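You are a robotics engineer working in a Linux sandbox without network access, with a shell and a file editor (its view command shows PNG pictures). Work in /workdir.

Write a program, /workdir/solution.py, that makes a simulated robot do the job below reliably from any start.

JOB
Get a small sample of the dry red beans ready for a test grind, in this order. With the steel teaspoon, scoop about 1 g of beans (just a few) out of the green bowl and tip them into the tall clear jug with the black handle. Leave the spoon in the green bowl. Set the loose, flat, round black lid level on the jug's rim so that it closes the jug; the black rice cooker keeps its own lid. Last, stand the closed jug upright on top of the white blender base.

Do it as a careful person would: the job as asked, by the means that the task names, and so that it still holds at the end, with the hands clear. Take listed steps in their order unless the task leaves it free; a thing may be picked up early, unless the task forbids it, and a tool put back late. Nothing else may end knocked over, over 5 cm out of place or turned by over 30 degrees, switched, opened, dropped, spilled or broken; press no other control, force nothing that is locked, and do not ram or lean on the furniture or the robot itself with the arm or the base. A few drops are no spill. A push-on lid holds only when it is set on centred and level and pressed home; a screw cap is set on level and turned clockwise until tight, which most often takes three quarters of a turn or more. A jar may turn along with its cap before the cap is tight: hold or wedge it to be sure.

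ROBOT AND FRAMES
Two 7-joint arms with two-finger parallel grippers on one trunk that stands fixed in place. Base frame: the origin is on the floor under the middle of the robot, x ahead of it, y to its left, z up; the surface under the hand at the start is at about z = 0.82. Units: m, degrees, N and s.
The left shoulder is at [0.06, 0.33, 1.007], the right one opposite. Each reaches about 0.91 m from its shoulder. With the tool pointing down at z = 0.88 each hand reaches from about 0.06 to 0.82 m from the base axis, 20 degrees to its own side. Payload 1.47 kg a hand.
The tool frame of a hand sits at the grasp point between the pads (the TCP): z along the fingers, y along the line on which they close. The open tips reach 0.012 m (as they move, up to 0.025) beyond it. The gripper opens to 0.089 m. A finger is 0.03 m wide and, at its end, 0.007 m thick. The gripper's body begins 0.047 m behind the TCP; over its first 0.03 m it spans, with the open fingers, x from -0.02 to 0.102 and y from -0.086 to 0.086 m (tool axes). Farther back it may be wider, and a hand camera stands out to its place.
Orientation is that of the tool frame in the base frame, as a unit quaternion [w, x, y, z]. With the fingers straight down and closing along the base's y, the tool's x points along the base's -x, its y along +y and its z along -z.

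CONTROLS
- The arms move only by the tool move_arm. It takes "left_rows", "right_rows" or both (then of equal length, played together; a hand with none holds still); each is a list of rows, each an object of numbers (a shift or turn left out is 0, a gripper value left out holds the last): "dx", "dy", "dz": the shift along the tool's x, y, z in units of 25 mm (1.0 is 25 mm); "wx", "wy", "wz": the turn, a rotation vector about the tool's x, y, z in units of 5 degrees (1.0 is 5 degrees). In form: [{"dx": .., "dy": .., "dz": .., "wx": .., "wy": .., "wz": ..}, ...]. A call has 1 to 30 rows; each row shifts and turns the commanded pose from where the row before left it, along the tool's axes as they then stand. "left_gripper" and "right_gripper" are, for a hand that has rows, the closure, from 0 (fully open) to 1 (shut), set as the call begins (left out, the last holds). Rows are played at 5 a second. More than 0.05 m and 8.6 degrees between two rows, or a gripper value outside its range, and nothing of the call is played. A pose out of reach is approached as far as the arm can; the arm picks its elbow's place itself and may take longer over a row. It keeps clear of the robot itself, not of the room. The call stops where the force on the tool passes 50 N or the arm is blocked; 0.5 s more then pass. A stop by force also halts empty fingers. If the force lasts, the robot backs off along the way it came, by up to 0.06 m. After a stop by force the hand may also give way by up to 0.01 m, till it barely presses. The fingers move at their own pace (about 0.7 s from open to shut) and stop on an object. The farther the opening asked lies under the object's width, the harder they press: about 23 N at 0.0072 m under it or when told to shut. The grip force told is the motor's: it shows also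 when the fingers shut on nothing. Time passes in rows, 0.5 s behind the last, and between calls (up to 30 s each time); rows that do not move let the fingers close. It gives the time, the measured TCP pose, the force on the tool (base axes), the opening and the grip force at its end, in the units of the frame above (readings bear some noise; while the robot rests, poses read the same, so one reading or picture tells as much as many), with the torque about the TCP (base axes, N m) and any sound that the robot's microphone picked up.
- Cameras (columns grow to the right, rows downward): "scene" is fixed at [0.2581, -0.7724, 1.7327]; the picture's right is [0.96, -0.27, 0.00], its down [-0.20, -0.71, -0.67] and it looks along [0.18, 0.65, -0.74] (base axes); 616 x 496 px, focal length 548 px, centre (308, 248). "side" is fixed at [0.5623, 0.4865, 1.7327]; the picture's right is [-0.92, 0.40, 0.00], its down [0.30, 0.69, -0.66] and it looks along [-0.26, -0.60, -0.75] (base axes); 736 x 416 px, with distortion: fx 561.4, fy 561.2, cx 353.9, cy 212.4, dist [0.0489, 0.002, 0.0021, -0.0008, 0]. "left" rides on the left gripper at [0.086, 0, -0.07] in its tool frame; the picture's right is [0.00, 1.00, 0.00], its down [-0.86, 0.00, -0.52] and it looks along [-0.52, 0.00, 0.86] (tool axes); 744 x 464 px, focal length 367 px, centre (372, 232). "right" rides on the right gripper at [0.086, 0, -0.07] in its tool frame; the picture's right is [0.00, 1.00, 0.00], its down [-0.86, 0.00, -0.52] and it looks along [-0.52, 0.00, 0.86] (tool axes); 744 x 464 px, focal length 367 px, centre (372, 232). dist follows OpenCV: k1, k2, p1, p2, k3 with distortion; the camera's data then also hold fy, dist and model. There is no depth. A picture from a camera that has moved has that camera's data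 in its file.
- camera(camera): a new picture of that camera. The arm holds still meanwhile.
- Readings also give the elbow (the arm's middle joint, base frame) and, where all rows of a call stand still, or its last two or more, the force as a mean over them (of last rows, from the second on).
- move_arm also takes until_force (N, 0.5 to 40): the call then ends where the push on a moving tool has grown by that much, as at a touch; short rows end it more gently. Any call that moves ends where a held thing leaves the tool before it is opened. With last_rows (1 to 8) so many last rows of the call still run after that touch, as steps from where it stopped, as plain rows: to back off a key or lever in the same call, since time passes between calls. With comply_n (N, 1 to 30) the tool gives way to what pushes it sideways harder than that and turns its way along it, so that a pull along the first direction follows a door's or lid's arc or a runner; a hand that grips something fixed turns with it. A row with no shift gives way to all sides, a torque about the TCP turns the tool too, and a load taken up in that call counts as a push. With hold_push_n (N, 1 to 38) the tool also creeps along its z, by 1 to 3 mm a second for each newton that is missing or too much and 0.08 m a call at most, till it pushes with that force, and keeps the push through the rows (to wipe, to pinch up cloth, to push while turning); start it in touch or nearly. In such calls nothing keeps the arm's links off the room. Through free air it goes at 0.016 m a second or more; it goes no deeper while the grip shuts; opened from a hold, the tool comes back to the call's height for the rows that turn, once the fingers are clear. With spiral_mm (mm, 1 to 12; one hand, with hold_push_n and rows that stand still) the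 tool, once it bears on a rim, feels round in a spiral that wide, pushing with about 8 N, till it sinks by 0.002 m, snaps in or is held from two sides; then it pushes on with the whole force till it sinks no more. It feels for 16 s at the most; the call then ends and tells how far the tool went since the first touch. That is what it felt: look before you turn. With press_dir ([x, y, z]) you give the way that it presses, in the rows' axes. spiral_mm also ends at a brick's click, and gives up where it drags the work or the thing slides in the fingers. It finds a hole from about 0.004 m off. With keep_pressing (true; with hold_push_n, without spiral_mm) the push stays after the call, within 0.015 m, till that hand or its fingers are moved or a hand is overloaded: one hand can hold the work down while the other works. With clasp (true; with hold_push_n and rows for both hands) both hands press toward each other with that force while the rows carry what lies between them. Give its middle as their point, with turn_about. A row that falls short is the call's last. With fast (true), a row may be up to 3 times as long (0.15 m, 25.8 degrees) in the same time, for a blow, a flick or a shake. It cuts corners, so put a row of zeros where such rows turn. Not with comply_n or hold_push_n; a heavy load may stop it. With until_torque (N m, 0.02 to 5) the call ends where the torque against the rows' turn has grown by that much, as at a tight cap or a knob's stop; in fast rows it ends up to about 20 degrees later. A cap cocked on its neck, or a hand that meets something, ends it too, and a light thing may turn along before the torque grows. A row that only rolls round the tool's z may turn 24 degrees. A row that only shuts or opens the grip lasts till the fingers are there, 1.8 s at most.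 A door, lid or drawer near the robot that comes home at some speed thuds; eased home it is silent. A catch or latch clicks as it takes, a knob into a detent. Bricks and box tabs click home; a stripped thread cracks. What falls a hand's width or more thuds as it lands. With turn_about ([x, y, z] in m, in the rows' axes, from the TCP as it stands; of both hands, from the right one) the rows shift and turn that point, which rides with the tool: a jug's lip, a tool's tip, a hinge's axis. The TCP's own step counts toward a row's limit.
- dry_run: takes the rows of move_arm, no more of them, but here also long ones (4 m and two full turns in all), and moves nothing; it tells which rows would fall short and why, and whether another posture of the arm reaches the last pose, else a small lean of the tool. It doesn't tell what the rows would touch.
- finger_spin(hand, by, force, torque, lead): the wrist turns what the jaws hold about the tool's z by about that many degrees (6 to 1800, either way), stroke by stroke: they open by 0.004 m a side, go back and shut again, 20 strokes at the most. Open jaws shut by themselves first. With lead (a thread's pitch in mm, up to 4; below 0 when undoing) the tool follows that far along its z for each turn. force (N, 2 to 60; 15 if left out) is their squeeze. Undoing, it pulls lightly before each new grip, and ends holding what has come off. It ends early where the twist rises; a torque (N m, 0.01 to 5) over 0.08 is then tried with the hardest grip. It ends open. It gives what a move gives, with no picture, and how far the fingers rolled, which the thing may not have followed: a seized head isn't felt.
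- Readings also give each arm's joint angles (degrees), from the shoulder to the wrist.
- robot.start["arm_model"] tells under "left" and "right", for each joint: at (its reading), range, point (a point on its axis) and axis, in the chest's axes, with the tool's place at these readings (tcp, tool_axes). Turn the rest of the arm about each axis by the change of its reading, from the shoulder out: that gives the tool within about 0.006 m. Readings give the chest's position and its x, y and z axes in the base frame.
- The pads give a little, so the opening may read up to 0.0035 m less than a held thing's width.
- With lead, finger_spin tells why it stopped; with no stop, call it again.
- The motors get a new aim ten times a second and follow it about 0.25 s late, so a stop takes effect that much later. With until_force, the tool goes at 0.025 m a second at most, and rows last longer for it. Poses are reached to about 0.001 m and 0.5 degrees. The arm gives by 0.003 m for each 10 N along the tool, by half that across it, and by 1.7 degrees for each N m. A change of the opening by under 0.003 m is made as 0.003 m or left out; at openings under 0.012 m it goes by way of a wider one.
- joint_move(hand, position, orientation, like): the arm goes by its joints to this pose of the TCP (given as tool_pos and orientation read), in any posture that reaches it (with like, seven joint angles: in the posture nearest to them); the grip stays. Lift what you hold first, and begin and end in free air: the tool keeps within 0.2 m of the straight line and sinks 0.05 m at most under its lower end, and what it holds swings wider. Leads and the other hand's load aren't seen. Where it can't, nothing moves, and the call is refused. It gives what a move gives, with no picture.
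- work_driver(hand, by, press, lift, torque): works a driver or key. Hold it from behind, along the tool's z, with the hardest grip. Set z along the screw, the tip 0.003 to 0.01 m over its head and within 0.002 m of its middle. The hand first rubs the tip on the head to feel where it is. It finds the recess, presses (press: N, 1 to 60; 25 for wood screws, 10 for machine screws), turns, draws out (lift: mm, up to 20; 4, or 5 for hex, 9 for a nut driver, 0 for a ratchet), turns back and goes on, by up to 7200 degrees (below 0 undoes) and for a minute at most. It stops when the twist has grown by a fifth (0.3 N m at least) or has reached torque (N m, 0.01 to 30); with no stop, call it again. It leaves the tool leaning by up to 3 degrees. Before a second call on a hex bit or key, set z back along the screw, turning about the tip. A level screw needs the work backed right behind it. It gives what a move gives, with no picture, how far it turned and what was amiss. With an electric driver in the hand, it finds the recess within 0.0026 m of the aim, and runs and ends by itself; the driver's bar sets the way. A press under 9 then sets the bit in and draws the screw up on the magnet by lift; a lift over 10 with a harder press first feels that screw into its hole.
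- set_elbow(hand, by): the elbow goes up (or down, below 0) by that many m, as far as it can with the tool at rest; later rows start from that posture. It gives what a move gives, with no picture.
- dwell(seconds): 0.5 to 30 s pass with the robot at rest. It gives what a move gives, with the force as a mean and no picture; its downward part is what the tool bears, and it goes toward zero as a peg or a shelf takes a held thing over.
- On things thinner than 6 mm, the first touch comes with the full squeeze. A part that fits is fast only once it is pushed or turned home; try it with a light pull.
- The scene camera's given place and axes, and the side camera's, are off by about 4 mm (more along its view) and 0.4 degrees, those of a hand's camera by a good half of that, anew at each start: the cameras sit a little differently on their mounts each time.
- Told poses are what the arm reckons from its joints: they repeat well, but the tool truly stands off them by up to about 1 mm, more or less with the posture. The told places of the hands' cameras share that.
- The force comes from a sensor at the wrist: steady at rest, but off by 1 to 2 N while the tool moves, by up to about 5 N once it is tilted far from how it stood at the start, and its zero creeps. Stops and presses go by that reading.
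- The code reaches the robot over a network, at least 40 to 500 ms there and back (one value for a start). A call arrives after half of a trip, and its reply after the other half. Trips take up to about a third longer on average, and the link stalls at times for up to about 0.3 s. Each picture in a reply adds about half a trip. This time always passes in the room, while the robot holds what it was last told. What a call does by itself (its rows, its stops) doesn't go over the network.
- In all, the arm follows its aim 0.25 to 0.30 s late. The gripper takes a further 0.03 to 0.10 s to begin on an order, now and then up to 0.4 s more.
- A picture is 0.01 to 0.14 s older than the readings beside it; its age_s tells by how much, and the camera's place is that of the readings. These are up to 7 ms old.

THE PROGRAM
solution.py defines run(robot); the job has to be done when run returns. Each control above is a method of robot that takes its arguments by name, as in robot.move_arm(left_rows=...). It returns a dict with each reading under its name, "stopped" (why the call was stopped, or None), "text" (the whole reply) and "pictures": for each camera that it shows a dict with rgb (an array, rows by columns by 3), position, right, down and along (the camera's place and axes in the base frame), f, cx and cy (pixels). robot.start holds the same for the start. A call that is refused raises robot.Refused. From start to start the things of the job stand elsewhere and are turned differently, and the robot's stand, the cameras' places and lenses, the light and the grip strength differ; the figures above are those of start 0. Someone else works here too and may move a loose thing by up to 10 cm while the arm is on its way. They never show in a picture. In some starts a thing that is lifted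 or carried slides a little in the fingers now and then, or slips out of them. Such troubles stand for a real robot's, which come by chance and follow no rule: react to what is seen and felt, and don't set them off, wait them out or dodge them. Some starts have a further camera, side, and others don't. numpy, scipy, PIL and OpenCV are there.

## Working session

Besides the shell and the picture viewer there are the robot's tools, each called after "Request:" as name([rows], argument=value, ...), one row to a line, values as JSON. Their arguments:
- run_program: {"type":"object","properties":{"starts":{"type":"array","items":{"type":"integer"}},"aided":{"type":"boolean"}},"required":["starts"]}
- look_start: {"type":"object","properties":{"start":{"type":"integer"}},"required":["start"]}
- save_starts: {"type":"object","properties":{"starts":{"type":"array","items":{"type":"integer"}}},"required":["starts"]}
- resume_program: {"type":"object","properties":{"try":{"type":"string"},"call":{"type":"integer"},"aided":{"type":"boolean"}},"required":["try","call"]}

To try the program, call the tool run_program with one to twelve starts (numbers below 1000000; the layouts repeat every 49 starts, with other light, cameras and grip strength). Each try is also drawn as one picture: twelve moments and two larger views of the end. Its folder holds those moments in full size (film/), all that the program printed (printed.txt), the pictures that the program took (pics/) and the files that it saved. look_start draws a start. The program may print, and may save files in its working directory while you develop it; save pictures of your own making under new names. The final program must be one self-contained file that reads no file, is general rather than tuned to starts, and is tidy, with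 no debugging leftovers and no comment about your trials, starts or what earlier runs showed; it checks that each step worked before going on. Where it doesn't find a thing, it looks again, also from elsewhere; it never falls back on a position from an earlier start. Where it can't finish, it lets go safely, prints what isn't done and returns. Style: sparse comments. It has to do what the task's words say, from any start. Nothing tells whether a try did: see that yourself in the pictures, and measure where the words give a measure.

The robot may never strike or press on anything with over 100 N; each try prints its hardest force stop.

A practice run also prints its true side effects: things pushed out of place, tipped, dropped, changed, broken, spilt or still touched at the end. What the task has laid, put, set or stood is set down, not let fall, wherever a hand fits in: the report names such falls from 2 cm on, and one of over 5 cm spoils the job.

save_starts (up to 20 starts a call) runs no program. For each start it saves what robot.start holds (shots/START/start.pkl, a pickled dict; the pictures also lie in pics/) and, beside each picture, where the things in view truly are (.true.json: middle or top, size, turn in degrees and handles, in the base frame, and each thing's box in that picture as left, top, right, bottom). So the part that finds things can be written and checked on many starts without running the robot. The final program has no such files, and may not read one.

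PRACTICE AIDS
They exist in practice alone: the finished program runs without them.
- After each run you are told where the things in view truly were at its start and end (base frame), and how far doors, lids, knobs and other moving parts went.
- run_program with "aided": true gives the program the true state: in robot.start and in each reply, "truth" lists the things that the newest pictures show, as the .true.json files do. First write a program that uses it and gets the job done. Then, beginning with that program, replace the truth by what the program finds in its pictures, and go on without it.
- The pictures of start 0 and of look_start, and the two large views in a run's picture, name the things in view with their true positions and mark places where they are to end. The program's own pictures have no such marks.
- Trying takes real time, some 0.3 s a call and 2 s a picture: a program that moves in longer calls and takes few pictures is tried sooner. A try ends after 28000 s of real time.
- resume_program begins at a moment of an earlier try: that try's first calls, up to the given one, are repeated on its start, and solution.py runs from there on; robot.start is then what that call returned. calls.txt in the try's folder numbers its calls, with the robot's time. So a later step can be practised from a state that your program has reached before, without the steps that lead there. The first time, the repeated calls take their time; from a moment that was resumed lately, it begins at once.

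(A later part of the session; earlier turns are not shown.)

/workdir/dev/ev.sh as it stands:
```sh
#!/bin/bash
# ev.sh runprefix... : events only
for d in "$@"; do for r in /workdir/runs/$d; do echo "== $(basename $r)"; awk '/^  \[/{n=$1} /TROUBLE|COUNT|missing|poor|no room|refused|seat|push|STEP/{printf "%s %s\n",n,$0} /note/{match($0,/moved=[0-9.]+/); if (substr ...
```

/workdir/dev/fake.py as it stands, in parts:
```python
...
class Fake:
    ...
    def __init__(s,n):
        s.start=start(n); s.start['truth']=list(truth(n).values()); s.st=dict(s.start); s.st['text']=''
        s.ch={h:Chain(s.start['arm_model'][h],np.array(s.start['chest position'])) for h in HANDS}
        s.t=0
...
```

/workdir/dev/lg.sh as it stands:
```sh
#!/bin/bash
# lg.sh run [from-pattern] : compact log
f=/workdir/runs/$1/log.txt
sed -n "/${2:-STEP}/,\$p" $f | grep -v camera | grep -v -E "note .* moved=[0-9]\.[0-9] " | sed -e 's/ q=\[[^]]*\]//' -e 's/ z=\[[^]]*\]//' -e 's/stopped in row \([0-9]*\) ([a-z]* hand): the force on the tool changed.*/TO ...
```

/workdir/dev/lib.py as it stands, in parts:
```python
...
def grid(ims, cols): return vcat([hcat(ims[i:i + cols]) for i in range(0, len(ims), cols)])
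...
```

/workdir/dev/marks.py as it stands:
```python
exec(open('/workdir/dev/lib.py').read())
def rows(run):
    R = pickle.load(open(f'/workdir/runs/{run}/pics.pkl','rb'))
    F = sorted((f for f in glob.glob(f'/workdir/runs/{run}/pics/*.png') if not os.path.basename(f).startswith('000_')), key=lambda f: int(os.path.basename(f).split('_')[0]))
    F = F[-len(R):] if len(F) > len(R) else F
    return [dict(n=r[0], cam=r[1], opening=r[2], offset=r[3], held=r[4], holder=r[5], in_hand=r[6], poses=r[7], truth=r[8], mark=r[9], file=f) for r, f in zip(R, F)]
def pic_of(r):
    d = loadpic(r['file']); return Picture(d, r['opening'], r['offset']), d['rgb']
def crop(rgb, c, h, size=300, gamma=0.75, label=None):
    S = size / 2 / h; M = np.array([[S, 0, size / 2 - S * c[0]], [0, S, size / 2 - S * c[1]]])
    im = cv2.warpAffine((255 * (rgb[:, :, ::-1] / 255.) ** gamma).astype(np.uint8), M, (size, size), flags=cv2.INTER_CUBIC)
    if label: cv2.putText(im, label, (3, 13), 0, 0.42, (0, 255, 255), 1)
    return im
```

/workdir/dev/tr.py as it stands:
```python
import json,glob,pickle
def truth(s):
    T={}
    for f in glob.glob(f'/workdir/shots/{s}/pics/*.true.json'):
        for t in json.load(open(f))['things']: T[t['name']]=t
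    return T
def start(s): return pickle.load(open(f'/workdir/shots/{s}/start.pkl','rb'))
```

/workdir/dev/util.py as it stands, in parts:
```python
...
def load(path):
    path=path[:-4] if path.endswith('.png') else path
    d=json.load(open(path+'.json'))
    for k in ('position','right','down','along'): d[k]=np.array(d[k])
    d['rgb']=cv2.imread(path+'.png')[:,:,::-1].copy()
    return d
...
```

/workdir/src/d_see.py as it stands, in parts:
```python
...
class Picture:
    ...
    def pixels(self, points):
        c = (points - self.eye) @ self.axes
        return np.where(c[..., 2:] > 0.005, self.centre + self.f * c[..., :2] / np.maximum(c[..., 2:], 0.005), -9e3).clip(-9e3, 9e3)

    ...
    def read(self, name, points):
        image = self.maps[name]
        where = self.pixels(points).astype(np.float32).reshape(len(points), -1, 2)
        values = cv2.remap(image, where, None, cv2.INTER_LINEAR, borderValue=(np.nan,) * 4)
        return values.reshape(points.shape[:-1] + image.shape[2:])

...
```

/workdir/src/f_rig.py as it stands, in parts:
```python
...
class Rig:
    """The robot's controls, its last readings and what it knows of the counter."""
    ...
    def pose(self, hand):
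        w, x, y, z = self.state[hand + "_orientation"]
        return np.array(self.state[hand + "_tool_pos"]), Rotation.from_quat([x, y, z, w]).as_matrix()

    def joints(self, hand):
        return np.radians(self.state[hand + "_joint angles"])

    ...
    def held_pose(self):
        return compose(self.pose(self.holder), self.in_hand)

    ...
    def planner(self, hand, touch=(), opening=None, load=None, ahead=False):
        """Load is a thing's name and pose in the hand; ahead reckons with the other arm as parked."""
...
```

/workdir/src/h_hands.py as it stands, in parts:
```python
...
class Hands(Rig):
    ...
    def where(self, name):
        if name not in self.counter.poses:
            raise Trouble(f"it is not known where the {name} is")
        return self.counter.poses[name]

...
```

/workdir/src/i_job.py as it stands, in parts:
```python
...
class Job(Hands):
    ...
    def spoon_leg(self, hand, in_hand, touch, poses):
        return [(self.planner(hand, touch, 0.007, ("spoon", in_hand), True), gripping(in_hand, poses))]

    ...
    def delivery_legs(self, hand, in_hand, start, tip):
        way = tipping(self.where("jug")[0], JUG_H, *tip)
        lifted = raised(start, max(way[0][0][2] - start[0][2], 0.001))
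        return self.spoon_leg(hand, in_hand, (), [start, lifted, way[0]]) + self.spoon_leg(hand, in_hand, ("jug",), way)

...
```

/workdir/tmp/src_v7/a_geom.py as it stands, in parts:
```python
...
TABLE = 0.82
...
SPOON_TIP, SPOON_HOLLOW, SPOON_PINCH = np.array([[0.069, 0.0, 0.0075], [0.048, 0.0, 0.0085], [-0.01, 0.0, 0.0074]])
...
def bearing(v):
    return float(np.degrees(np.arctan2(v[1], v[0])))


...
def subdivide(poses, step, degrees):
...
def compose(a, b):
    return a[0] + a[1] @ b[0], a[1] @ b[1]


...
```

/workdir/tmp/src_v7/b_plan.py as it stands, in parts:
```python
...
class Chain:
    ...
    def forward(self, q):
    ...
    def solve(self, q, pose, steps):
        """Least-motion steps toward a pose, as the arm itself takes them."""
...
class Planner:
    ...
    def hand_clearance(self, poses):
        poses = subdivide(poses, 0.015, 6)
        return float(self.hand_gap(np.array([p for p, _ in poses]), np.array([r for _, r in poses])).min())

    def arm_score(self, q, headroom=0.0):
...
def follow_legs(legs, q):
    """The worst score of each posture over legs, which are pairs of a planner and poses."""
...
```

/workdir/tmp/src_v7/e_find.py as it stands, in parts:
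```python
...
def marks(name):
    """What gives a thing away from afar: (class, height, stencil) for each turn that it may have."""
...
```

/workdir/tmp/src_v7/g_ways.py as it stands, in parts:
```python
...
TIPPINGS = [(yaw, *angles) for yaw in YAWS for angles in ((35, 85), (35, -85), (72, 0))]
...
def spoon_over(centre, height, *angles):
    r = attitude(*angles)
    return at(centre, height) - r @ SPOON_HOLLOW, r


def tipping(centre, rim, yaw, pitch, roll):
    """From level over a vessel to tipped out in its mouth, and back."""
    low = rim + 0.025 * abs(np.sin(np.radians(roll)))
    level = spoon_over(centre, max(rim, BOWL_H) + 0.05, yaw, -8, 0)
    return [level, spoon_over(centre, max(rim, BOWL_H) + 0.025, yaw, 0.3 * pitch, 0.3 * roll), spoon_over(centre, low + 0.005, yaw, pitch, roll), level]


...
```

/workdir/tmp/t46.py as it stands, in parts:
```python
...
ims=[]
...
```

```bash
cd /workdir && sed -n 1,80p dev/offline.py; ls runs/036_start1053 | head; dev/lg.sh 036_start1053 'note (jug|bowl|cooker|mug|base|lid)' 200 | tail -22; grep -n "\[96\]\|\[95\]\|\[98\]" runs/036_start1053/log.txt | cut -c1-400; grep -n " r n=" runs/036_start1053/log.txt | cut -c1-300 | head
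```

```text
exec(open('/workdir/dev/lib.py').read())
exec(open('/workdir/dev/fake.py').read())
import re
W=pickle.load(open('tmp/world.pkl','rb'))
class Stub:
    def __init__(s,tool): s.tool=tool; s.eye=tool[0]
def camera_offset(p): return np.zeros(3),0
def beans_show_in_jug(*a): return True
Counter.refit=lambda self,name,pose,*a:(pose,1,1)
def _upd(self,p): self.sighted|=set(self.poses)
Counter.update=_upd
Counter.measure_wall=lambda *a:None
import inspect
said=[];cnt=[]
def SAY(*a):
    if a[0]=='   best': said.append(f'{a[1].split()[0][:4]}{str(a[2]).replace(" ","").replace("left","L").replace("right","R").replace(chr(39),"")}{a[3]}')
class J(Job):
    def picture(s,hand,data=None): return Stub(s.pose(hand))
    def survey(s):
        s.counter.wall=W[s.n][0]; s.counter.poses=dict(W[s.n][1]); s.counter.doubt={k:0.001 for k in s.counter.poses}
        if s.jitter is not None: s.jitter(s)
        for h in HANDS: s.park(h)
    def see_held(s,p=None): return True
    def holding(s): return True
    def holding_well(s): return True
    def count_beans(s): return s.script.pop(0)
    def grip(s,hand,o): return Job.grip(s,hand,o or {0.02:0.007,0.075:0.052,0.032:0.018}.get(round(s.opening(hand),3),0.007))
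    def touch(s,hand,shift,force,step=0):
        s.go(hand,(s.pose(hand)[0]+0.63*shift,s.pose(hand)[1])); return True
    def lower(s,f):
        z=s.held_pose()[0][2]-TABLE; floor=LID_SEAT if z>0.19 else BASE_H if z>0.14 else 0
        s.go(s.holder,raised(s.pose(s.holder),floor-z))
    def feel(s,hand): return np.zeros(3)
    def check_spoon_in_bowl(s,*a): pass
    def swing(s,hand,q):
        if hand==s.holder: cnt.append(f'J:{s.held}:{inspect.stack()[2].function}:{np.degrees(q-s.joints(hand)).round().astype(int).tolist()}'.replace(' ',''))
        return Job.swing(s,hand,q)
    def by_rows(s,hand,way,*a):
        ok=Job.by_rows(s,hand,way,*a)
        if ok and hand==s.holder and len(way)>2: cnt.append('R')
        return ok
def jitter(seed):
    def f(j):
        rng=np.random.default_rng([j.n,seed]); c=j.counter
        for name in rng.permutation(['spoon','jug','lid','bowl'])[:2]:
            p,r=c.poses.pop(name)
            for _ in range(100):
                q=p+rng.uniform(0.04,0.1)*heading(rng.uniform(0,360)),turn(UP,rng.uniform(-40,40))@r
                mine=np.array(posts_of(name,q)); others=np.array([x for v in c.posts().values() for x in v if x[2]!=0.12 or x[3]==TABLE])
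                gap=np.linalg.norm(mine[:,None,:2]-others[:,:2],axis=2)-mine[:,2:3]-others[:,2]
                if gap.min()>0.015 and q[0][0]>c.wall-0.6 and abs(q[0][1])<0.45: break
            else: q=p,r
            c.poses[name]=q
    return f
def one(n,jitter=None):
    f=Fake(n); f.st['stopped']=None; j=J(f); j.n=n; j.jitter=jitter; j.script=[5,2,2,0,2,2,0]+[0]*9; said.clear(); cnt.clear(); t0=time.time(); res=''
    steps=[j.survey,j.fetch_beans,j.leave_spoon,j.close_jug,j.mount_jug,j.clear_away]
    while steps:
        try:
            if j.setbacks: j.recover(isinstance(last,Blocked))
            steps[0](); steps.pop(0); j.progress()
        except Trouble as t:
            last=t
            res+=f'[{steps[0].__name__}: {t}]'; j.setbacks+=1
            if j.setbacks>int(os.environ.get('TRIES',3)): res='FAIL '+res; break
    sc=lambda w:float(re.search(r'[-0-9.]+$',w).group())
    print(n,res or 'ok',f'cpu{time.time()-t0:.0f}',*cnt,*[w.replace('array([','').replace(',0.82])','').replace('np.float64','') for w in said if sc(w)<0.25 or w[:4] in('reac','move') or os.environ.get('ALL')],flush=True)
if __name__=='__main__':
    for a in sys.argv[1:]:
        n,_,seed=a.partition(':'); print(seed and seed+'/',end=''); one(int(n),jitter(int(seed)) if seed else None)
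calls.txt
film
film.png
log.txt
pics
pics.pkl
printed.txt
solution.py
166:  [95] 180.1 dwell l n=0 {'seconds': 0.6} p=[0.4382, -0.0881, 0.946] z=[0.05, 0.45, -0.89] w=0.0067/27.1 F=[0.09, 0.9, 0.05] T=[-0.12, 0.02, 0.01] q=[54, 38, 3, 67, -19, 96, 148]  
167:  [96] camera left
173:  [98] 190.0 move_ l n=13 {'until_force': 8} p=[0.4382, -0.0379, 1.0896] z=[0.05, 0.45, -0.89] w=0.0067/27.2 F=[0.1, 0.9, 0.2] T=[-0.16, 0.02, 0.01] q=[53, 30, 1, 56, -20, 113, 139]  
3:  [2] 10.4 joint r n=0  p=[0.2699, -0.4801, 1.2193] z=[0.1, 0.19, -0.98] w=0.0887/0.1 F=[-0.4, -0.1, -0.2] T=[0.02, -0.05, 0.0] q=[-45, -31, -2, 103, 12, 112, 76] like_err=3  
204:  [109] 212.2 move_ r n=2  p=[0.2557, -0.4664, 1.2355] z=[0.11, 0.34, -0.93] w=0.0887/0.0 F=[-0.6, 0.8, -0.4] T=[-0.07, -0.1, -0.04] q=[-42, -29, -8, 99, 16, 119, 66]  
233:  [131] 252.8 move_ r n=2  p=[0.2702, -0.4799, 1.2195] z=[0.1, 0.19, -0.98] w=0.0887/0.1 F=[0.1, 0.3, -1.0] T=[-0.02, 0.0, 0.01] q=[-45, -31, -2, 103, 11, 112, 76]  
```

```bash
cd /workdir && cat dev/fake.py; cat > tmp/t50.py <<'EOF'
exec(open('/workdir/dev/lib.py').read())
exec(open('/workdir/dev/fake.py').read())
P=pickle.load(open('runs/036_start1053/pics.pkl','rb'))
last=[p for p in P if p[0]<=96][-1]
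W=pickle.load(open('tmp/world.pkl','rb'))
f=Fake(1053%49)
job=Job.__new__(Job); Rig.__init__(job,f)
job.setbacks,job.tried=0,[]
job.held,job.holder,job.in_hand=last[4:7]
job.counter.poses=last[7]; job.counter.wall=W[1053%49][0]; job.counter.doubt={k:0.003 for k in last[7]}
print({k:v[0] for k,v in last[7].items()}, job.counter.wall)
def setq(hand,q,w):
    q=np.radians(q); t,r=job.chains[hand].forward(q[None])[:2]
    x,y,z,ww=Rotation.from_matrix(r[0]).as_quat()
    job.state=dict(job.state); job.state[hand+'_joint angles']=np.degrees(q); job.state[hand+'_tool_pos']=t[0]; job.state[hand+'_orientation']=[ww,x,y,z]; job.state[hand+'_gripper_width']=w
setq('right',[-45,-31,-2,103,12,112,76],0.089)
for q in ([54,38,3,67,-19,96,148],[53,30,1,56,-20,113,139]):
    setq('left',q,0.0067); print(job.pose('left')[0])
    pl=job.planner('left',('bowl',),0.007,('spoon',job.in_hand),True) if False else None
    job.parked={'right':job.joints('right'),'left':job.joints('left')}
    pl=job.planner('left',('bowl',),0.007,('spoon',job.in_hand),True)
    print('arm',pl.arm_score(job.joints('left')[None]),'hand',pl.hand_clearance([job.pose('left')]))
    now=job.held_pose()
    for tip in TIPPINGS:
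        legs=job.delivery_legs('left',job.in_hand,now,tip)
        print(tip,[round(p.hand_clearance(ps),4) for p,ps in legs], follow_legs(legs,job.joints('left')[None]).round(2), end=' | ')
    print()
EOF
OMP_NUM_THREADS=1 python3 tmp/t50.py
```

```text
import sys,time; sys.path.insert(0,'/workdir/dev')
from tr import *
class Fake:
    class Refused(Exception): pass
    def __init__(s,n):
        s.start=start(n); s.start['truth']=list(truth(n).values()); s.st=dict(s.start); s.st['text']=''
        s.ch={h:Chain(s.start['arm_model'][h],np.array(s.start['chest position'])) for h in HANDS}
        s.t=0
    def set(s,h,q):
        p,R,_,_=s.ch[h].forward(q[None]); x,y,z,w=Rotation.from_matrix(R[0]).as_quat()
        s.st=dict(s.st); s.st.update({h+'_tool_pos':p[0].tolist(),h+'_orientation':[w,x,y,z],h+'_joint angles':np.degrees(q).tolist(),'time':s.t}); return s.st
    def joint_move(s,hand,like,**k):
        s.t+=1+np.abs(np.array(like)-s.st[hand+'_joint angles']).max()/50
        return s.set(hand,np.radians(like))
    def move_arm(s,**k):
        for h in HANDS:
            if h+'_gripper' in k: s.st[h+'_gripper_width']=0.089*(1-k[h+'_gripper'])
            if h+'_rows' in k:
                s.t+=0.8+0.2*len(k[h+'_rows'])
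                q=np.radians(s.st[h+'_joint angles'])[None]; p,R,_,_=s.ch[h].forward(q); p=p[0];R=R[0]
                for r in k[h+'_rows']:
                    p=p+R@np.array([r.get(a,0) for a in('dx','dy','dz')])*.025; R=R@Rotation.from_rotvec(np.array([r.get(a,0) for a in('wx','wy','wz')])*5,degrees=True).as_matrix()
                    q,_=s.ch[h].solve(q,(p,R),5)
                s.set(h,q[0])
        return s.st
    def camera(s,camera): return {'pictures':{camera:s.start['pictures'].get(camera)}}
    def dwell(s,seconds): return {**s.st,'left_mean force':[0,0,0],'right_mean force':[0,0,0]}
{'bowl': array([ 0.4396, -0.05  ,  0.82  ]), 'jug': array([0.5184, 0.091 , 0.82  ]), 'lid': array([ 0.5153, -0.237 ,  0.82  ]), 'base': array([ 0.767 , -0.1208,  0.82  ]), 'cooker': array([0.7132, 0.3172, 0.82  ]), 'yellow': array([0.3794, 0.303 , 0.82  ]), 'blue': array([0.4798, 0.4289, 0.82  ]), 'red': array([0.3777, 0.5607, 0.82  ])} 0.8950000000000007
[ 0.4366 -0.0908  0.9454]
arm [1.4375] hand 0.06133987003564835
(-180, 35, 85) [0.0297, 0.0402] [-8.5] | (-180, 35, -85) [0.0297, 0.0358] [-8.5] | (-180, 72, 0) [0.0297, 0.0347] [-8.5] | (-150, 35, 85) [0.0235, 0.0402] [-8.5] | (-150, 35, -85) [0.0235, 0.0358] [-8.5] | (-150, 72, 0) [0.0235, 0.0482] [-8.5] | (-120, 35, 85) [0.0233, 0.0402] [-8.5] | (-120, 35, -85) [0.0233, 0.0358] [-8.5] | (-120, 72, 0) [0.0233, 0.0482] [-8.5] | (-90, 35, 85) [0.0232, 0.0384] [-8.5] | (-90, 35, -85) [0.0232, 0.0358] [-8.5] | (-90, 72, 0) [0.0232, 0.0482] [-8.5] | (-60, 35, 85) [0.0289, 0.0402] [-8.5] | (-60, 35, -85) [0.0289, 0.015] [-8.5] | (-60, 72, 0) [0.0289, 0.0482] [-8.5] | (-30, 35, 85) [0.0298, 0.0402] [-8.5] | (-30, 35, -85) [0.0298, 0.0172] [-8.5] | (-30, 72, 0) [0.0298, 0.0482] [-8.5] | (0, 35, 85) [0.0305, 0.0402] [-8.5] | (0, 35, -85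) [0.0305, 0.0358] [-8.5] | (0, 72, 0) [0.0305, 0.0482] [-8.5] | (30, 35, 85) [0.0305, 0.0402] [-8.5] | (30, 35, -85) [0.0305, 0.0358] [-8.5] | (30, 72, 0) [0.0305, 0.0306] [-8.5] | (60, 35, 85) [0.0305, 0.0402] [-8.5] | (60, 35, -85) [0.0305, 0.0358] [-8.5] | (60, 72, 0) [0.0305, 0.0291] [-8.5] | (90, 35, 85) [0.0305, 0.0402] [-8.5] | (90, 35, -85) [0.0305, 0.0274] [-8.5] | (90, 72, 0) [0.0305, 0.0482] [-8.5] | (120, 35, 85) [0.0305, 0.0282] [-8.5] | (120, 35, -85) [0.0305, 0.0358] [-8.5] | (120, 72, 0) [0.0305, 0.0482] [-8.5] | (150, 35, 85) [0.0303, 0.0311] [-8.5] | (150, 35, -85) [0.0303, 0.0358] [-8.5] | (150, 72, 0) [0.0303, 0.0482] [-8.5] | 
[ 0.4374 -0.0368  1.0925]
arm [2.] hand 0.05160740011930466
(-180, 35, 85) [0.0296, 0.0402] [-18.72] | (-180, 35, -85) [0.0296, 0.0358] [-18.72] | (-180, 72, 0) [0.0296, 0.0347] [-18.72] | (-150, 35, 85) [0.0245, 0.0402] [-3.26] | (-150, 35, -85) [0.0245, 0.0358] [-3.26] | (-150, 72, 0) [0.0245, 0.0482] [-3.26] | (-120, 35, 85) [0.0243, 0.0402] [-3.06] | (-120, 35, -85) [0.0243, 0.0358] [-3.06] | (-120, 72, 0) [0.0243, 0.0482] [-3.06] | (-90, 35, 85) [0.0248, 0.0384] [-0.09] | (-90, 35, -85) [0.0248, 0.0358] [-16.05] | (-90, 72, 0) [0.0248, 0.0482] [1.] | (-60, 35, 85) [0.03, 0.0402] [1.] | (-60, 35, -85) [0.03, 0.015] [0.44] | (-60, 72, 0) [0.03, 0.0482] [-11.13] | (-30, 35, 85) [0.0304, 0.0402] [1.] | (-30, 35, -85) [0.0304, 0.0172] [1.] | (-30, 72, 0) [0.0304, 0.0482] [-26.98] | (0, 35, 85) [0.0305, 0.0402] [1.] | (0, 35, -85) [0.0305, 0.0358] [1.] | (0, 72, 0) [0.0305, 0.0482] [-9.77] | (30, 35, 85) [0.0305, 0.0402] [-5.57] | (30, 35, -85) [0.0305, 0.0358] [-68.23] | (30, 72, 0) [0.0305, 0.0306] [0.99] | (60, 35, 85) [0.0305, 0.0402] [-11.46] | (60, 35, -85) [0.0305, 0.0358] [-8.3] | (60, 72, 0) [0.0305, 0.0291] [1.] | (90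, 35, 85) [0.0305, 0.0402] [-3.54] | (90, 35, -85) [0.0305, 0.0274] [-42.72] | (90, 72, 0) [0.0305, 0.0482] [1.] | (120, 35, 85) [0.0305, 0.0282] [-11.15] | (120, 35, -85) [0.0305, 0.0358] [-11.15] | (120, 72, 0) [0.0305, 0.0482] [-11.15] | (150, 35, 85) [0.0303, 0.0311] [-7.18] | (150, 35, -85) [0.0303, 0.0358] [-7.18] | (150, 72, 0) [0.0303, 0.0482] [-7.18] | 
```

```bash
cd /workdir && cat >> tmp/t50.py <<'EOF'
setq('left',[54,38,3,67,-19,96,148],0.0067)
now=job.held_pose()
legs=job.delivery_legs('left',job.in_hand,now,(90,72,0))
pl,poses=legs[0]; q=job.joints('left')[None]
for pose in subdivide(poses,0.04,9)[1:]:
    a,miss=pl.chain.solve(q,pose,4); print(pose[0].round(3),np.degrees(a).round(),miss,pl.arm_score(a)); q=a
print(np.degrees(pl.chain.low),np.degrees(pl.chain.high))
setq('left',[53,30,1,56,-20,113,139],0.0067)
hand, now, bowl = job.holder, job.held_pose(), job.where("bowl")
way = lambda height, tip: tipping(bowl[0], height, *tip)
over = lambda *how: [now, spoon_over(bowl[0], now[0][2] - TABLE + 0.015, bearing(now[1][:, 0]), -8)] + way(*how)
pl,poses=job.spoon_leg(hand, job.in_hand, ("bowl",), over(0.04,(90,72,0)))[0];q=job.joints('left')[None]
for pose in subdivide(poses,0.04,9)[1:]:
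    a,miss=pl.chain.solve(q,pose,4); print(pose[0].round(3),np.degrees(a).round(),miss,pl.arm_score(a)); q=a
EOF
OMP_NUM_THREADS=1 python3 tmp/t50.py | tail -n +8
```

```text
[ 0.437 -0.091  0.981] [[ 54.  38.   3.  61. -19. 102. 146.]] [0.] [1.5414]
[ 0.437 -0.091  1.017] [[ 55.  39.   2.  53. -19. 108. 144.]] [0.] [1.6663]
[ 0.437 -0.091  1.053] [[ 56.  44.   2.  40. -20. 116. 141.]] [0.] [1.8458]
[ 0.437 -0.091  1.088] [[ 66.  45. -27.  36.  -2. 119. 133.]] [0.0096] [2.158]
[ 0.457 -0.059  1.088] [[ 64.  45. -28.  36.  -4. 118. 129.]] [0.] [2.1822]
[ 0.477 -0.028  1.088] [[ 64.  38. -29.  48.  -6. 112. 127.]] [0.] [2.6943]
[0.497 0.003 1.088] [[ 63.  34. -30.  55.  -7. 108. 124.]] [0.] [2.3379]
[0.517 0.034 1.088] [[ 62.  32. -31.  59.  -8. 105. 121.]] [0.] [2.0244]
[-175. -116. -175.   -3. -175.    0. -175.] [175. 118. 175. 181. 175. 178. 175.]
[ 0.438 -0.072  1.092] [[ 56.  44.   0.  32. -21. 123. 137.]] [0.0001] [1.9341]
[ 0.438 -0.107  1.092] [[ 58.  46.  -2.  32. -18. 122. 140.]] [0.0281] [1.9341]
[ 0.438 -0.107  1.055] [[ 59.  43.  -5.  42. -15. 115. 141.]] [0.0071] [1.8676]
[ 0.438 -0.107  1.018] [[ 59.  46.  -5.  42. -15. 112. 142.]] [0.] [1.8373]
[ 0.438 -0.107  0.981] [[ 59.  43.  -4.  53. -15. 104. 144.]] [0.] [1.687]
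[ 0.438 -0.107  0.944] [[ 59.  42.  -4.  60. -15.  98. 146.]] [0.] [1.5766]
[ 0.438 -0.103  0.944] [[ 56.  34.  -3.  73. -12.  87. 146.]] [0.] [1.5592]
[ 0.438 -0.1    0.945] [[ 54.  27.  -2.  83.  -9.  77. 145.]] [0.] [1.6244]
[ 0.438 -0.096  0.945] [[ 51.  21.  -1.  92.  -5.  68. 143.]] [0.] [1.7681]
[ 0.438 -0.093  0.945] [[ 48.  16.  -0. 101.  -0.  59. 139.]] [0.] [1.9994]
[ 0.438 -0.085  0.942] [[ 45.  12.   1. 110.   7.  49. 132.]] [0.] [2.4207]
[ 0.438 -0.077  0.938] [[ 42.   8.   2. 118.  18.  40. 122.]] [0.] [2.1194]
[ 0.438 -0.07   0.934] [[ 38.   6.   4. 124.  34.  34. 108.]] [0.] [1.4933]
[ 0.438 -0.062  0.93 ] [[ 36.   4.   5. 127.  52.  31.  90.]] [0.] [0.8895]
[ 0.438 -0.054  0.927] [[ 33.   4.   5. 130.  70.  33.  73.]] [0.] [0.2978]
[ 0.438 -0.047  0.923] [[ 30.   4.   4. 132.  85.  39.  58.]] [0.] [-0.1857]
[ 0.438 -0.053  0.925] [[ 33.   4.   6. 130.  70.  33.  73.]] [0.] [0.2952]
[ 0.438 -0.06   0.928] [[ 35.   4.   6. 128.  51.  31.  92.]] [0.] [0.8769]
[ 0.438 -0.067  0.93 ] [[ 37.   6.   5. 124.  31.  34. 110.]] [0.] [1.466]
[ 0.438 -0.073  0.932] [[ 40.   9.   4. 117.  15.  41. 124.]] [0.] [2.0778]
[ 0.438 -0.08   0.935] [[ 43.  12.   4. 109.   4.  50. 134.]] [0.] [2.2876]
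[ 0.438 -0.087  0.937] [[ 46.  18.   3. 100.  -4.  61. 141.]] [0.] [1.87]
[ 0.438 -0.093  0.939] [[ 49.  24.   3.  89.  -9.  72. 145.]] [0.] [1.6103]
[ 0.438 -0.1    0.942] [[ 52.  32.   2.  76. -14.  85. 147.]] [0.] [1.4797]
[ 0.438 -0.107  0.944] [[ 56.  42.   1.  60. -18.  99. 147.]] [0.] [1.4818]
```

```bash
cd /workdir && W=1500 dev/ev.sh '036_start1046' ; dev/lg.sh 036_start1046 '' 200 | awk '/\[2(1[5-9]|2[0-9]|3[0-9])\]/{p=1} /\[24[0-2]\]/{p=0} p' | head -60
```

```text
== 036_start1046
 S:finding0;[4] S:tipping0;[45] C[(5,5),(5,5)] j0;[47] note lid [0.5593,-0.1979] 0 moved=14.4 err=[0.3,-5.9];[64] TROUBLE the spoon has slid in the fingers;[64] S:tipping1;[70] note lid [0.5646,-0.1839] 0 moved=15.0 err=[5.6,8.1];[131] C[(3,3),(3,3)] j0;[139] C[(3,3),(3,3)] j0;[149] C[(0,0),(0,0)] j3;[166] C[(0,0),(0,0)] j3;[179] TROUBLE the spoon has slid in the fingers;[179] S:tipping1;[212] TROUBLE the spoon is not between the fingers;[212] S:tipping2;[214] note spoon [0.4534,0.1947] -4 moved=83.2 err=[1.4,-2.3],0.9;[228] no room to level;[234] TROUBLE the right hand  (the held thing left the tool; the commanded pose is now the measured one);[234] S:tipping3;[241] note spoon [0.4162,0.1929] -6 moved=20.2 err=[-0.8,-1.1],-1.2;[242] TROUBLE the spoon has moved;[242] S:tipping4;[256] no room to level;[262] TROUBLE the right hand  (the held thing left the tool; the commanded pose is now the measured one);[262] S:tipping5;[266] note spoon [0.3582,0.2126] -10 moved=20.1 err=[-0.8,-2.4],1.5;[290] TROUBLE the right hand  (the held thing left the tool; the commanded pose is now the measured one);[290] S:tipping6;[294] note spoon [0.3107,0.2249] -7 moved=50.8 err=[-0.3,-2.1],1.2;[336] C[(0,0),(0,0)] j3;[354] C[(1,1),(1,1)] j3;[362] C[(1,1),(1,1)] j3;[372] C[(0,0),(0,0)] j4;[375] S:leaving0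;[392] S:closing0;[429] seat [-0.5 -1.9 -1.9] 1.9;[433] S:standing0;[481] push 1.4;[483] push -0.1;[490] S:moving0;

[215] 379.8 r n=1 {'right_gripper': 0.7752808988764045} p=[0.3837,0.2497,1.0896] w=0.02/0.0 F=[0.09,-0.17,0.03] T=[0.02,0.03,0.01]  
[216] 385.1 r n=22  p=[0.3239,0.2044,1.0914] w=0.02/0.1 F=[0.2,-0.2,0.2] T=[0.01,0.06,0.0]  
[219] 390.0 r n=10 {uf: 4} p=[0.3227,0.2045,0.9984] w=0.02/0.1 F=[0.2,-0.1,-0.2] T=[0.02,0.02,0.01]  
[222] 394.2 r n=7 {uf: 4} p=[0.3241,0.2036,0.9284] w=0.02/0.0 F=[0.2,0.1,0.0] T=[0.0,0.05,0.0]  
[225] 400.2 r n=12 {uf: 4} p=[0.4197,0.1984,0.8635] w=0.02/0.0 F=[0.0,-0.1,-0.2] T=[0.02,0.01,0.01]  
centring [ 2.87  0.37 -0.1 ] 0.87
[227] 401.3 r n=1  p=[0.4172,0.1993,0.8627] w=0.02/0.0 F=[0.2,0.0,0.0] T=[0.01,0.05,0.0]  
centring [ 0.3  -0.07  0.45] 0.85
no room to level
centring [ 0.24 -0.05  0.47] 0.86
[230] 404.2 r n=11 {uf: 3} p=[0.417,0.2,0.8492] w=0.02/0.2 F=[-0.1,-0.1,0.3] T=[-0.03,-0.02,-0.01]  TOUCH 9
[231] 405.3 r n=1 {'right_gripper': 1.0} p=[0.4169,0.2,0.8493] w=0.0084/28.1 F=[-0.25,0.15,-0.04] T=[-0.03,-0.03,-0.02]  
[233] 407.0 r n=4  p=[0.4174,0.1986,0.8632] w=0.0084/27.2 F=[0.1,0.1,-0.7] T=[-0.01,0.01,-0.01]  
[234] 408.3 r n=12  p=[0.3506,0.2031,0.9084] w=0.0/22.3 F=[0.4,0.1,-0.2] T=[-0.02,0.05,-0.01]  stopped in row 4 (right hand): the held thing left the tool; the commanded pose is now the measured one
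TROUBLE the right hand did not get where it should (stopped in row 4 (right hand): the held thing left the tool; the commanded pose is now the measured one)
STEP tipping the beans into the jug 3
[235] 409.6 dwell r n=0 {'seconds': 0.6} p=[0.3507,0.2035,0.9088] w=0.0/22.8 F=[0.17,0.07,-0.18] T=[-0.02,0.02,-0.01]  
[236] 410.8 r n=1 {'right_gripper': 0.7303370786516854} p=[0.3507,0.2035,0.9088] w=0.024/0.1 F=[0.2,0.05,-0.17] T=[-0.01,0.02,-0.01]  
[237] 418.9 r n=13 {uf: 8} p=[0.3501,0.2037,1.0902] w=0.024/0.0 F=[0.4,0.3,0.2] T=[-0.03,0.08,-0.02]  
note spoon [0.3962,0.1952] -8 f=0.74 s=1.00 doubt=5.2 moved=11.3 err=[-20.8,1.2],-2.5
best scoop and tip the beans (0,(-30,35,85)) 0.35
best scoop and tip the beans (120,(90,35,-85)) 0.26
best take the spoon for scooping ('right',30,30) 0.52
[239] 427.4 r n=1 {'right_gripper': 0.7752808988764045} p=[0.3502,0.2036,1.09] w=0.02/0.0 F=[0.31,0.21,0.13] T=[-0.03,0.08,-0.02]  
```

```bash
cd /workdir && dev/lg.sh 036_start1054 '' 200 | awk '/\[14[0-9]\]/{p=1} /\[17[0-2]\]/{p=0} p' | head -70; cat tmp/t46.py; cat tmp/t45.py
```

```text
[140] 219.3 l n=27  p=[0.4037,-0.177,0.9266] w=0.0069/27.0 F=[0.4,0.3,0.0] T=[-0.06,0.07,-0.03]  
[141] 222.5 l n=13  p=[0.3969,-0.1806,0.9466] w=0.0069/27.0 F=[0.3,0.2,0.1] T=[-0.06,0.06,-0.03]  
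[142] 223.7 dwell l n=0 {'seconds': 0.6} p=[0.3969,-0.1802,0.9464] w=0.0069/27.3 F=[0.39,0.3,0.36] T=[-0.07,0.08,-0.03]  
slip [0.0,-12.5,-1.0] 0.55
held spoon f=1.00 s=1.00 shift=[0.2,-0.3,0.5] turn=[-0.1,0.1,-0.0] at=[0.406,-0.1767,0.9196] ypr=[29.5,-11.6,-3.1] true=[0.404,-0.177,0.926] 30.0 tilt=8
[144] 225.1 dwell l n=0 {'seconds': 0.6} p=[0.3969,-0.1802,0.9464] w=0.0069/27.5 F=[0.4,0.3,0.38] T=[-0.07,0.08,-0.03]  
slip [0.0,-12.5,-1.0] 0.55
held spoon f=1.00 s=1.00 shift=[0.1,-0.3,0.5] turn=[-0.1,0.1,-0.0] at=[0.4059,-0.1767,0.9196] ypr=[29.5,-11.6,-3.1] true=[0.404,-0.177,0.926] 30.0 tilt=8
COUNT [(2,2),(2,2)] in jug 1
best tip the beans into the jug ((30,72,0),) 0.7
[146] 228.1 l n=10  p=[0.3973,-0.1803,1.0856] w=0.0069/27.1 F=[0.7,0.4,0.1] T=[-0.08,0.11,-0.02]  
slip [0.0,-12.5,-1.0] 0.53
held spoon f=1.00 s=1.00 shift=[-0.1,-0.1,0.7] turn=[-0.1,0.0,-0.0] at=[0.4061,-0.1765,1.0589] ypr=[29.9,-11.9,-2.8] true=[0.404,-0.177,1.066] 30.0 tilt=8
best tip the beans into the jug ((30,72,0),) 0.7
[149] 232.1 l n=14  p=[0.4258,-0.0329,1.0883] w=0.0069/27.9 F=[0.1,0.1,0.3] T=[-0.04,0.04,-0.02]  
[150] 233.3 dwell l n=0 {'seconds': 0.6} p=[0.4254,-0.0336,1.0879] w=0.0069/27.1 F=[0.14,-0.17,0.14] T=[0.0,0.05,-0.01]  
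slip [2.3,-3.0,0.0] 0.5
held spoon f=1.00 s=1.00 shift=[0.2,-0.2,0.7] turn=[-0.1,0.0,-0.0] at=[0.4331,-0.0289,1.0591] ypr=[30.1,1.7,0.8] true=[0.43,-0.03,1.067] 30.0 tilt=5
[152] 234.7 dwell l n=0 {'seconds': 0.6} p=[0.4254,-0.0336,1.088] w=0.0069/27.5 F=[0.15,-0.17,0.12] T=[0.0,0.04,-0.01]  
slip [2.3,-3.0,0.0] 0.5
held spoon f=1.00 s=1.00 shift=[0.2,-0.2,0.6] turn=[-0.1,0.0,-0.0] at=[0.4331,-0.0289,1.0591] ypr=[30.1,1.7,0.8] true=[0.43,-0.03,1.067] 30.0 tilt=5
COUNT [(2,2),(2,2)] in jug 1
[156] 237.7 l n=8  p=[0.4309,-0.0279,1.0912] w=0.0069/27.5 F=[-0.1,-0.1,0.3] T=[0.01,-0.01,0.0]  
[157] 240.5 l n=11  p=[0.4719,-0.0041,1.0907] w=0.0069/27.0 F=[-1.3,-0.8,0.5] T=[0.11,-0.17,0.01]  
[158] 241.7 dwell l n=0 {'seconds': 0.6} p=[0.4719,-0.0041,1.0904] w=0.0069/27.1 F=[-1.09,-0.82,0.24] T=[0.12,-0.14,0.0]  
[159] 244.6 l n=11  p=[0.4179,-0.0351,1.0879] w=0.0069/27.2 F=[0.8,0.4,0.4] T=[-0.08,0.13,-0.02]  
[160] 245.8 dwell l n=0 {'seconds': 0.6} p=[0.418,-0.035,1.0876] w=0.0069/27.5 F=[0.61,0.41,0.4] T=[-0.08,0.11,-0.03]  
slip [0.3,-11.5,-1.0] 0.6
held spoon f=1.00 s=1.00 shift=[0.1,-0.1,0.3] turn=[-0.0,0.0,0.0] at=[0.4291,-0.0289,1.0616] ypr=[29.9,-16.7,-1.0] true=[0.426,-0.031,1.068] 30.0 tilt=14
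[162] 247.2 dwell l n=0 {'seconds': 0.6} p=[0.418,-0.035,1.0876] w=0.0069/27.7 F=[0.61,0.4,0.39] T=[-0.09,0.11,-0.03]  
slip [0.3,-11.5,-1.0] 0.61
held spoon f=1.00 s=1.00 shift=[0.1,-0.1,0.3] turn=[-0.0,0.0,0.0] at=[0.4291,-0.0289,1.0616] ypr=[29.9,-16.7,-1.0] true=[0.426,-0.031,1.068] 30.0 tilt=14
COUNT [(2,2),(2,2)] in jug 3
best tip the beans back (0.1,(30,58,0)) 0.52
[164] 252.2 l n=19  p=[0.3811,-0.1906,0.9822] w=0.0069/27.7 F=[0.4,0.3,0.3] T=[-0.05,0.07,-0.02]  
[167] 255.8 l n=12  p=[0.4201,-0.1678,0.98] w=0.0069/27.3 F=[-1.4,-0.9,0.4] T=[0.13,-0.2,0.01]  
[168] 257.0 dwell l n=0 {'seconds': 0.6} p=[0.4206,-0.1683,0.9804] w=0.0069/26.9 F=[-1.16,-0.47,0.37] T=[0.07,-0.17,0.04]  
[169] 260.2 l n=9  p=[0.3811,-0.1904,0.9828] w=0.0069/27.6 F=[0.4,0.4,0.5] T=[-0.08,0.08,-0.02]  
exec(open('/workdir/dev/marks.py').read())
ims=[]
for d in sorted(sum([glob.glob('runs/'+a) for a in sys.argv[1:]],[])):
    run=os.path.basename(d); R=rows(run); k=[i for i,r in enumerate(R) if r['mark']=='laid']
    if not k: continue
    r=R[k[0]]; pic,rgb=pic_of(r); im=(255*(rgb[:,:,::-1]/255.)**0.7).astype(np.uint8); im=cv2.resize(im,None,fx=0.66,fy=0.66,interpolation=cv2.INTER_AREA); cv2.putText(im,run,(3,14),0,0.5,(0,255,255),1); ims.append(im)
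cv2.imwrite('tmp/m.png',grid(ims,4))
exec(open('/workdir/dev/marks.py').read())
ims=[]
for d in sorted(sum([glob.glob('runs/'+a) for a in sys.argv[1:]],[])):
    run=os.path.basename(d); R=[r for r in rows(run) if r['mark']=='injug']
    if not R: continue
    r=R[-1]; pic,rgb=pic_of(r); c=pic.pixels(r['poses']['jug'][0]+0.028*UP)
    ims.append(crop(rgb,c,62,330,0.7,run))
cv2.imwrite('tmp/m.png',grid(ims,4))
```

```bash
cd /workdir && cat dev/marks.py; ls runs/036_start1054/pics | sed -n 1,12p; W=1500 dev/ev.sh 036_start1054; python3 tmp/t46.py '036_*'; cp tmp/m.png tmp/m_injug.png; cat > tmp/t51.py <<'EOF'
exec(open('/workdir/dev/marks.py').read())
R=rows('036_start1054'); ims=[]
for r in R:
    if r['mark']=='count' and 140<r['n']<200:
        pic,rgb=pic_of(r); c=pic.pixels(compose(pic.tool,r['in_hand'])[0]+compose(pic.tool,r['in_hand'])[1]@SPOON_HOLLOW)
        ims.append(crop(rgb,c,90,330,0.7,str(r['n'])))
cv2.imwrite('tmp/m.png',grid(ims,4))
EOF
python3 tmp/t51.py
```

```text
exec(open('/workdir/dev/lib.py').read())
def rows(run):
    R = pickle.load(open(f'/workdir/runs/{run}/pics.pkl','rb'))
    F = sorted((f for f in glob.glob(f'/workdir/runs/{run}/pics/*.png') if not os.path.basename(f).startswith('000_')), key=lambda f: int(os.path.basename(f).split('_')[0]))
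    F = F[-len(R):] if len(F) > len(R) else F
    return [dict(n=r[0], cam=r[1], opening=r[2], offset=r[3], held=r[4], holder=r[5], in_hand=r[6], poses=r[7], truth=r[8], mark=r[9], file=f) for r, f in zip(R, F)]
def pic_of(r):
    d = loadpic(r['file']); return Picture(d, r['opening'], r['offset']), d['rgb']
def crop(rgb, c, h, size=300, gamma=0.75, label=None):
    S = size / 2 / h; M = np.array([[S, 0, size / 2 - S * c[0]], [0, S, size / 2 - S * c[1]]])
    im = cv2.warpAffine((255 * (rgb[:, :, ::-1] / 255.) ** gamma).astype(np.uint8), M, (size, size), flags=cv2.INTER_CUBIC)
    if label: cv2.putText(im, label, (3, 13), 0, 0.42, (0, 255, 255), 1)
    return im
000_left.json
000_left.png
000_right.json
000_right.png
000_scene.json
000_scene.png
000_side.json
000_side.png
005_left.json
005_left.png
006_right.json
006_right.png
== 036_start1054
 S:finding0;[5] S:tipping0;[17] no room to level;[24] TROUBLE no clear way to scoop and tip the beans;[24] S:tipping1;[86] C[(3,4),(3,4)] j0;[110] C[(1,1),(1,1)] j0;[118] C[(1,1),(1,1)] j0;[128] C[(0,0),(0,0)] j1;[145] C[(2,2),(2,2)] j1;[153] C[(2,2),(2,2)] j1;[163] C[(2,2),(2,2)] j3;[187] C[(2,2),(2,2)] j1;[195] C[(2,2),(2,2)] j1;[205] C[(0,0),(0,0)] j3;[222] C[(1,1),(1,1)] j3;[230] C[(1,1),(1,1)] j3;[240] C[(0,0),(0,0)] j4;[243] S:leaving0;[260] S:closing0;[296] seat [-0.4 0.6 -1. ] 0.6;[300] S:standing0;[346] push -0.3;[353] S:moving0;
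```

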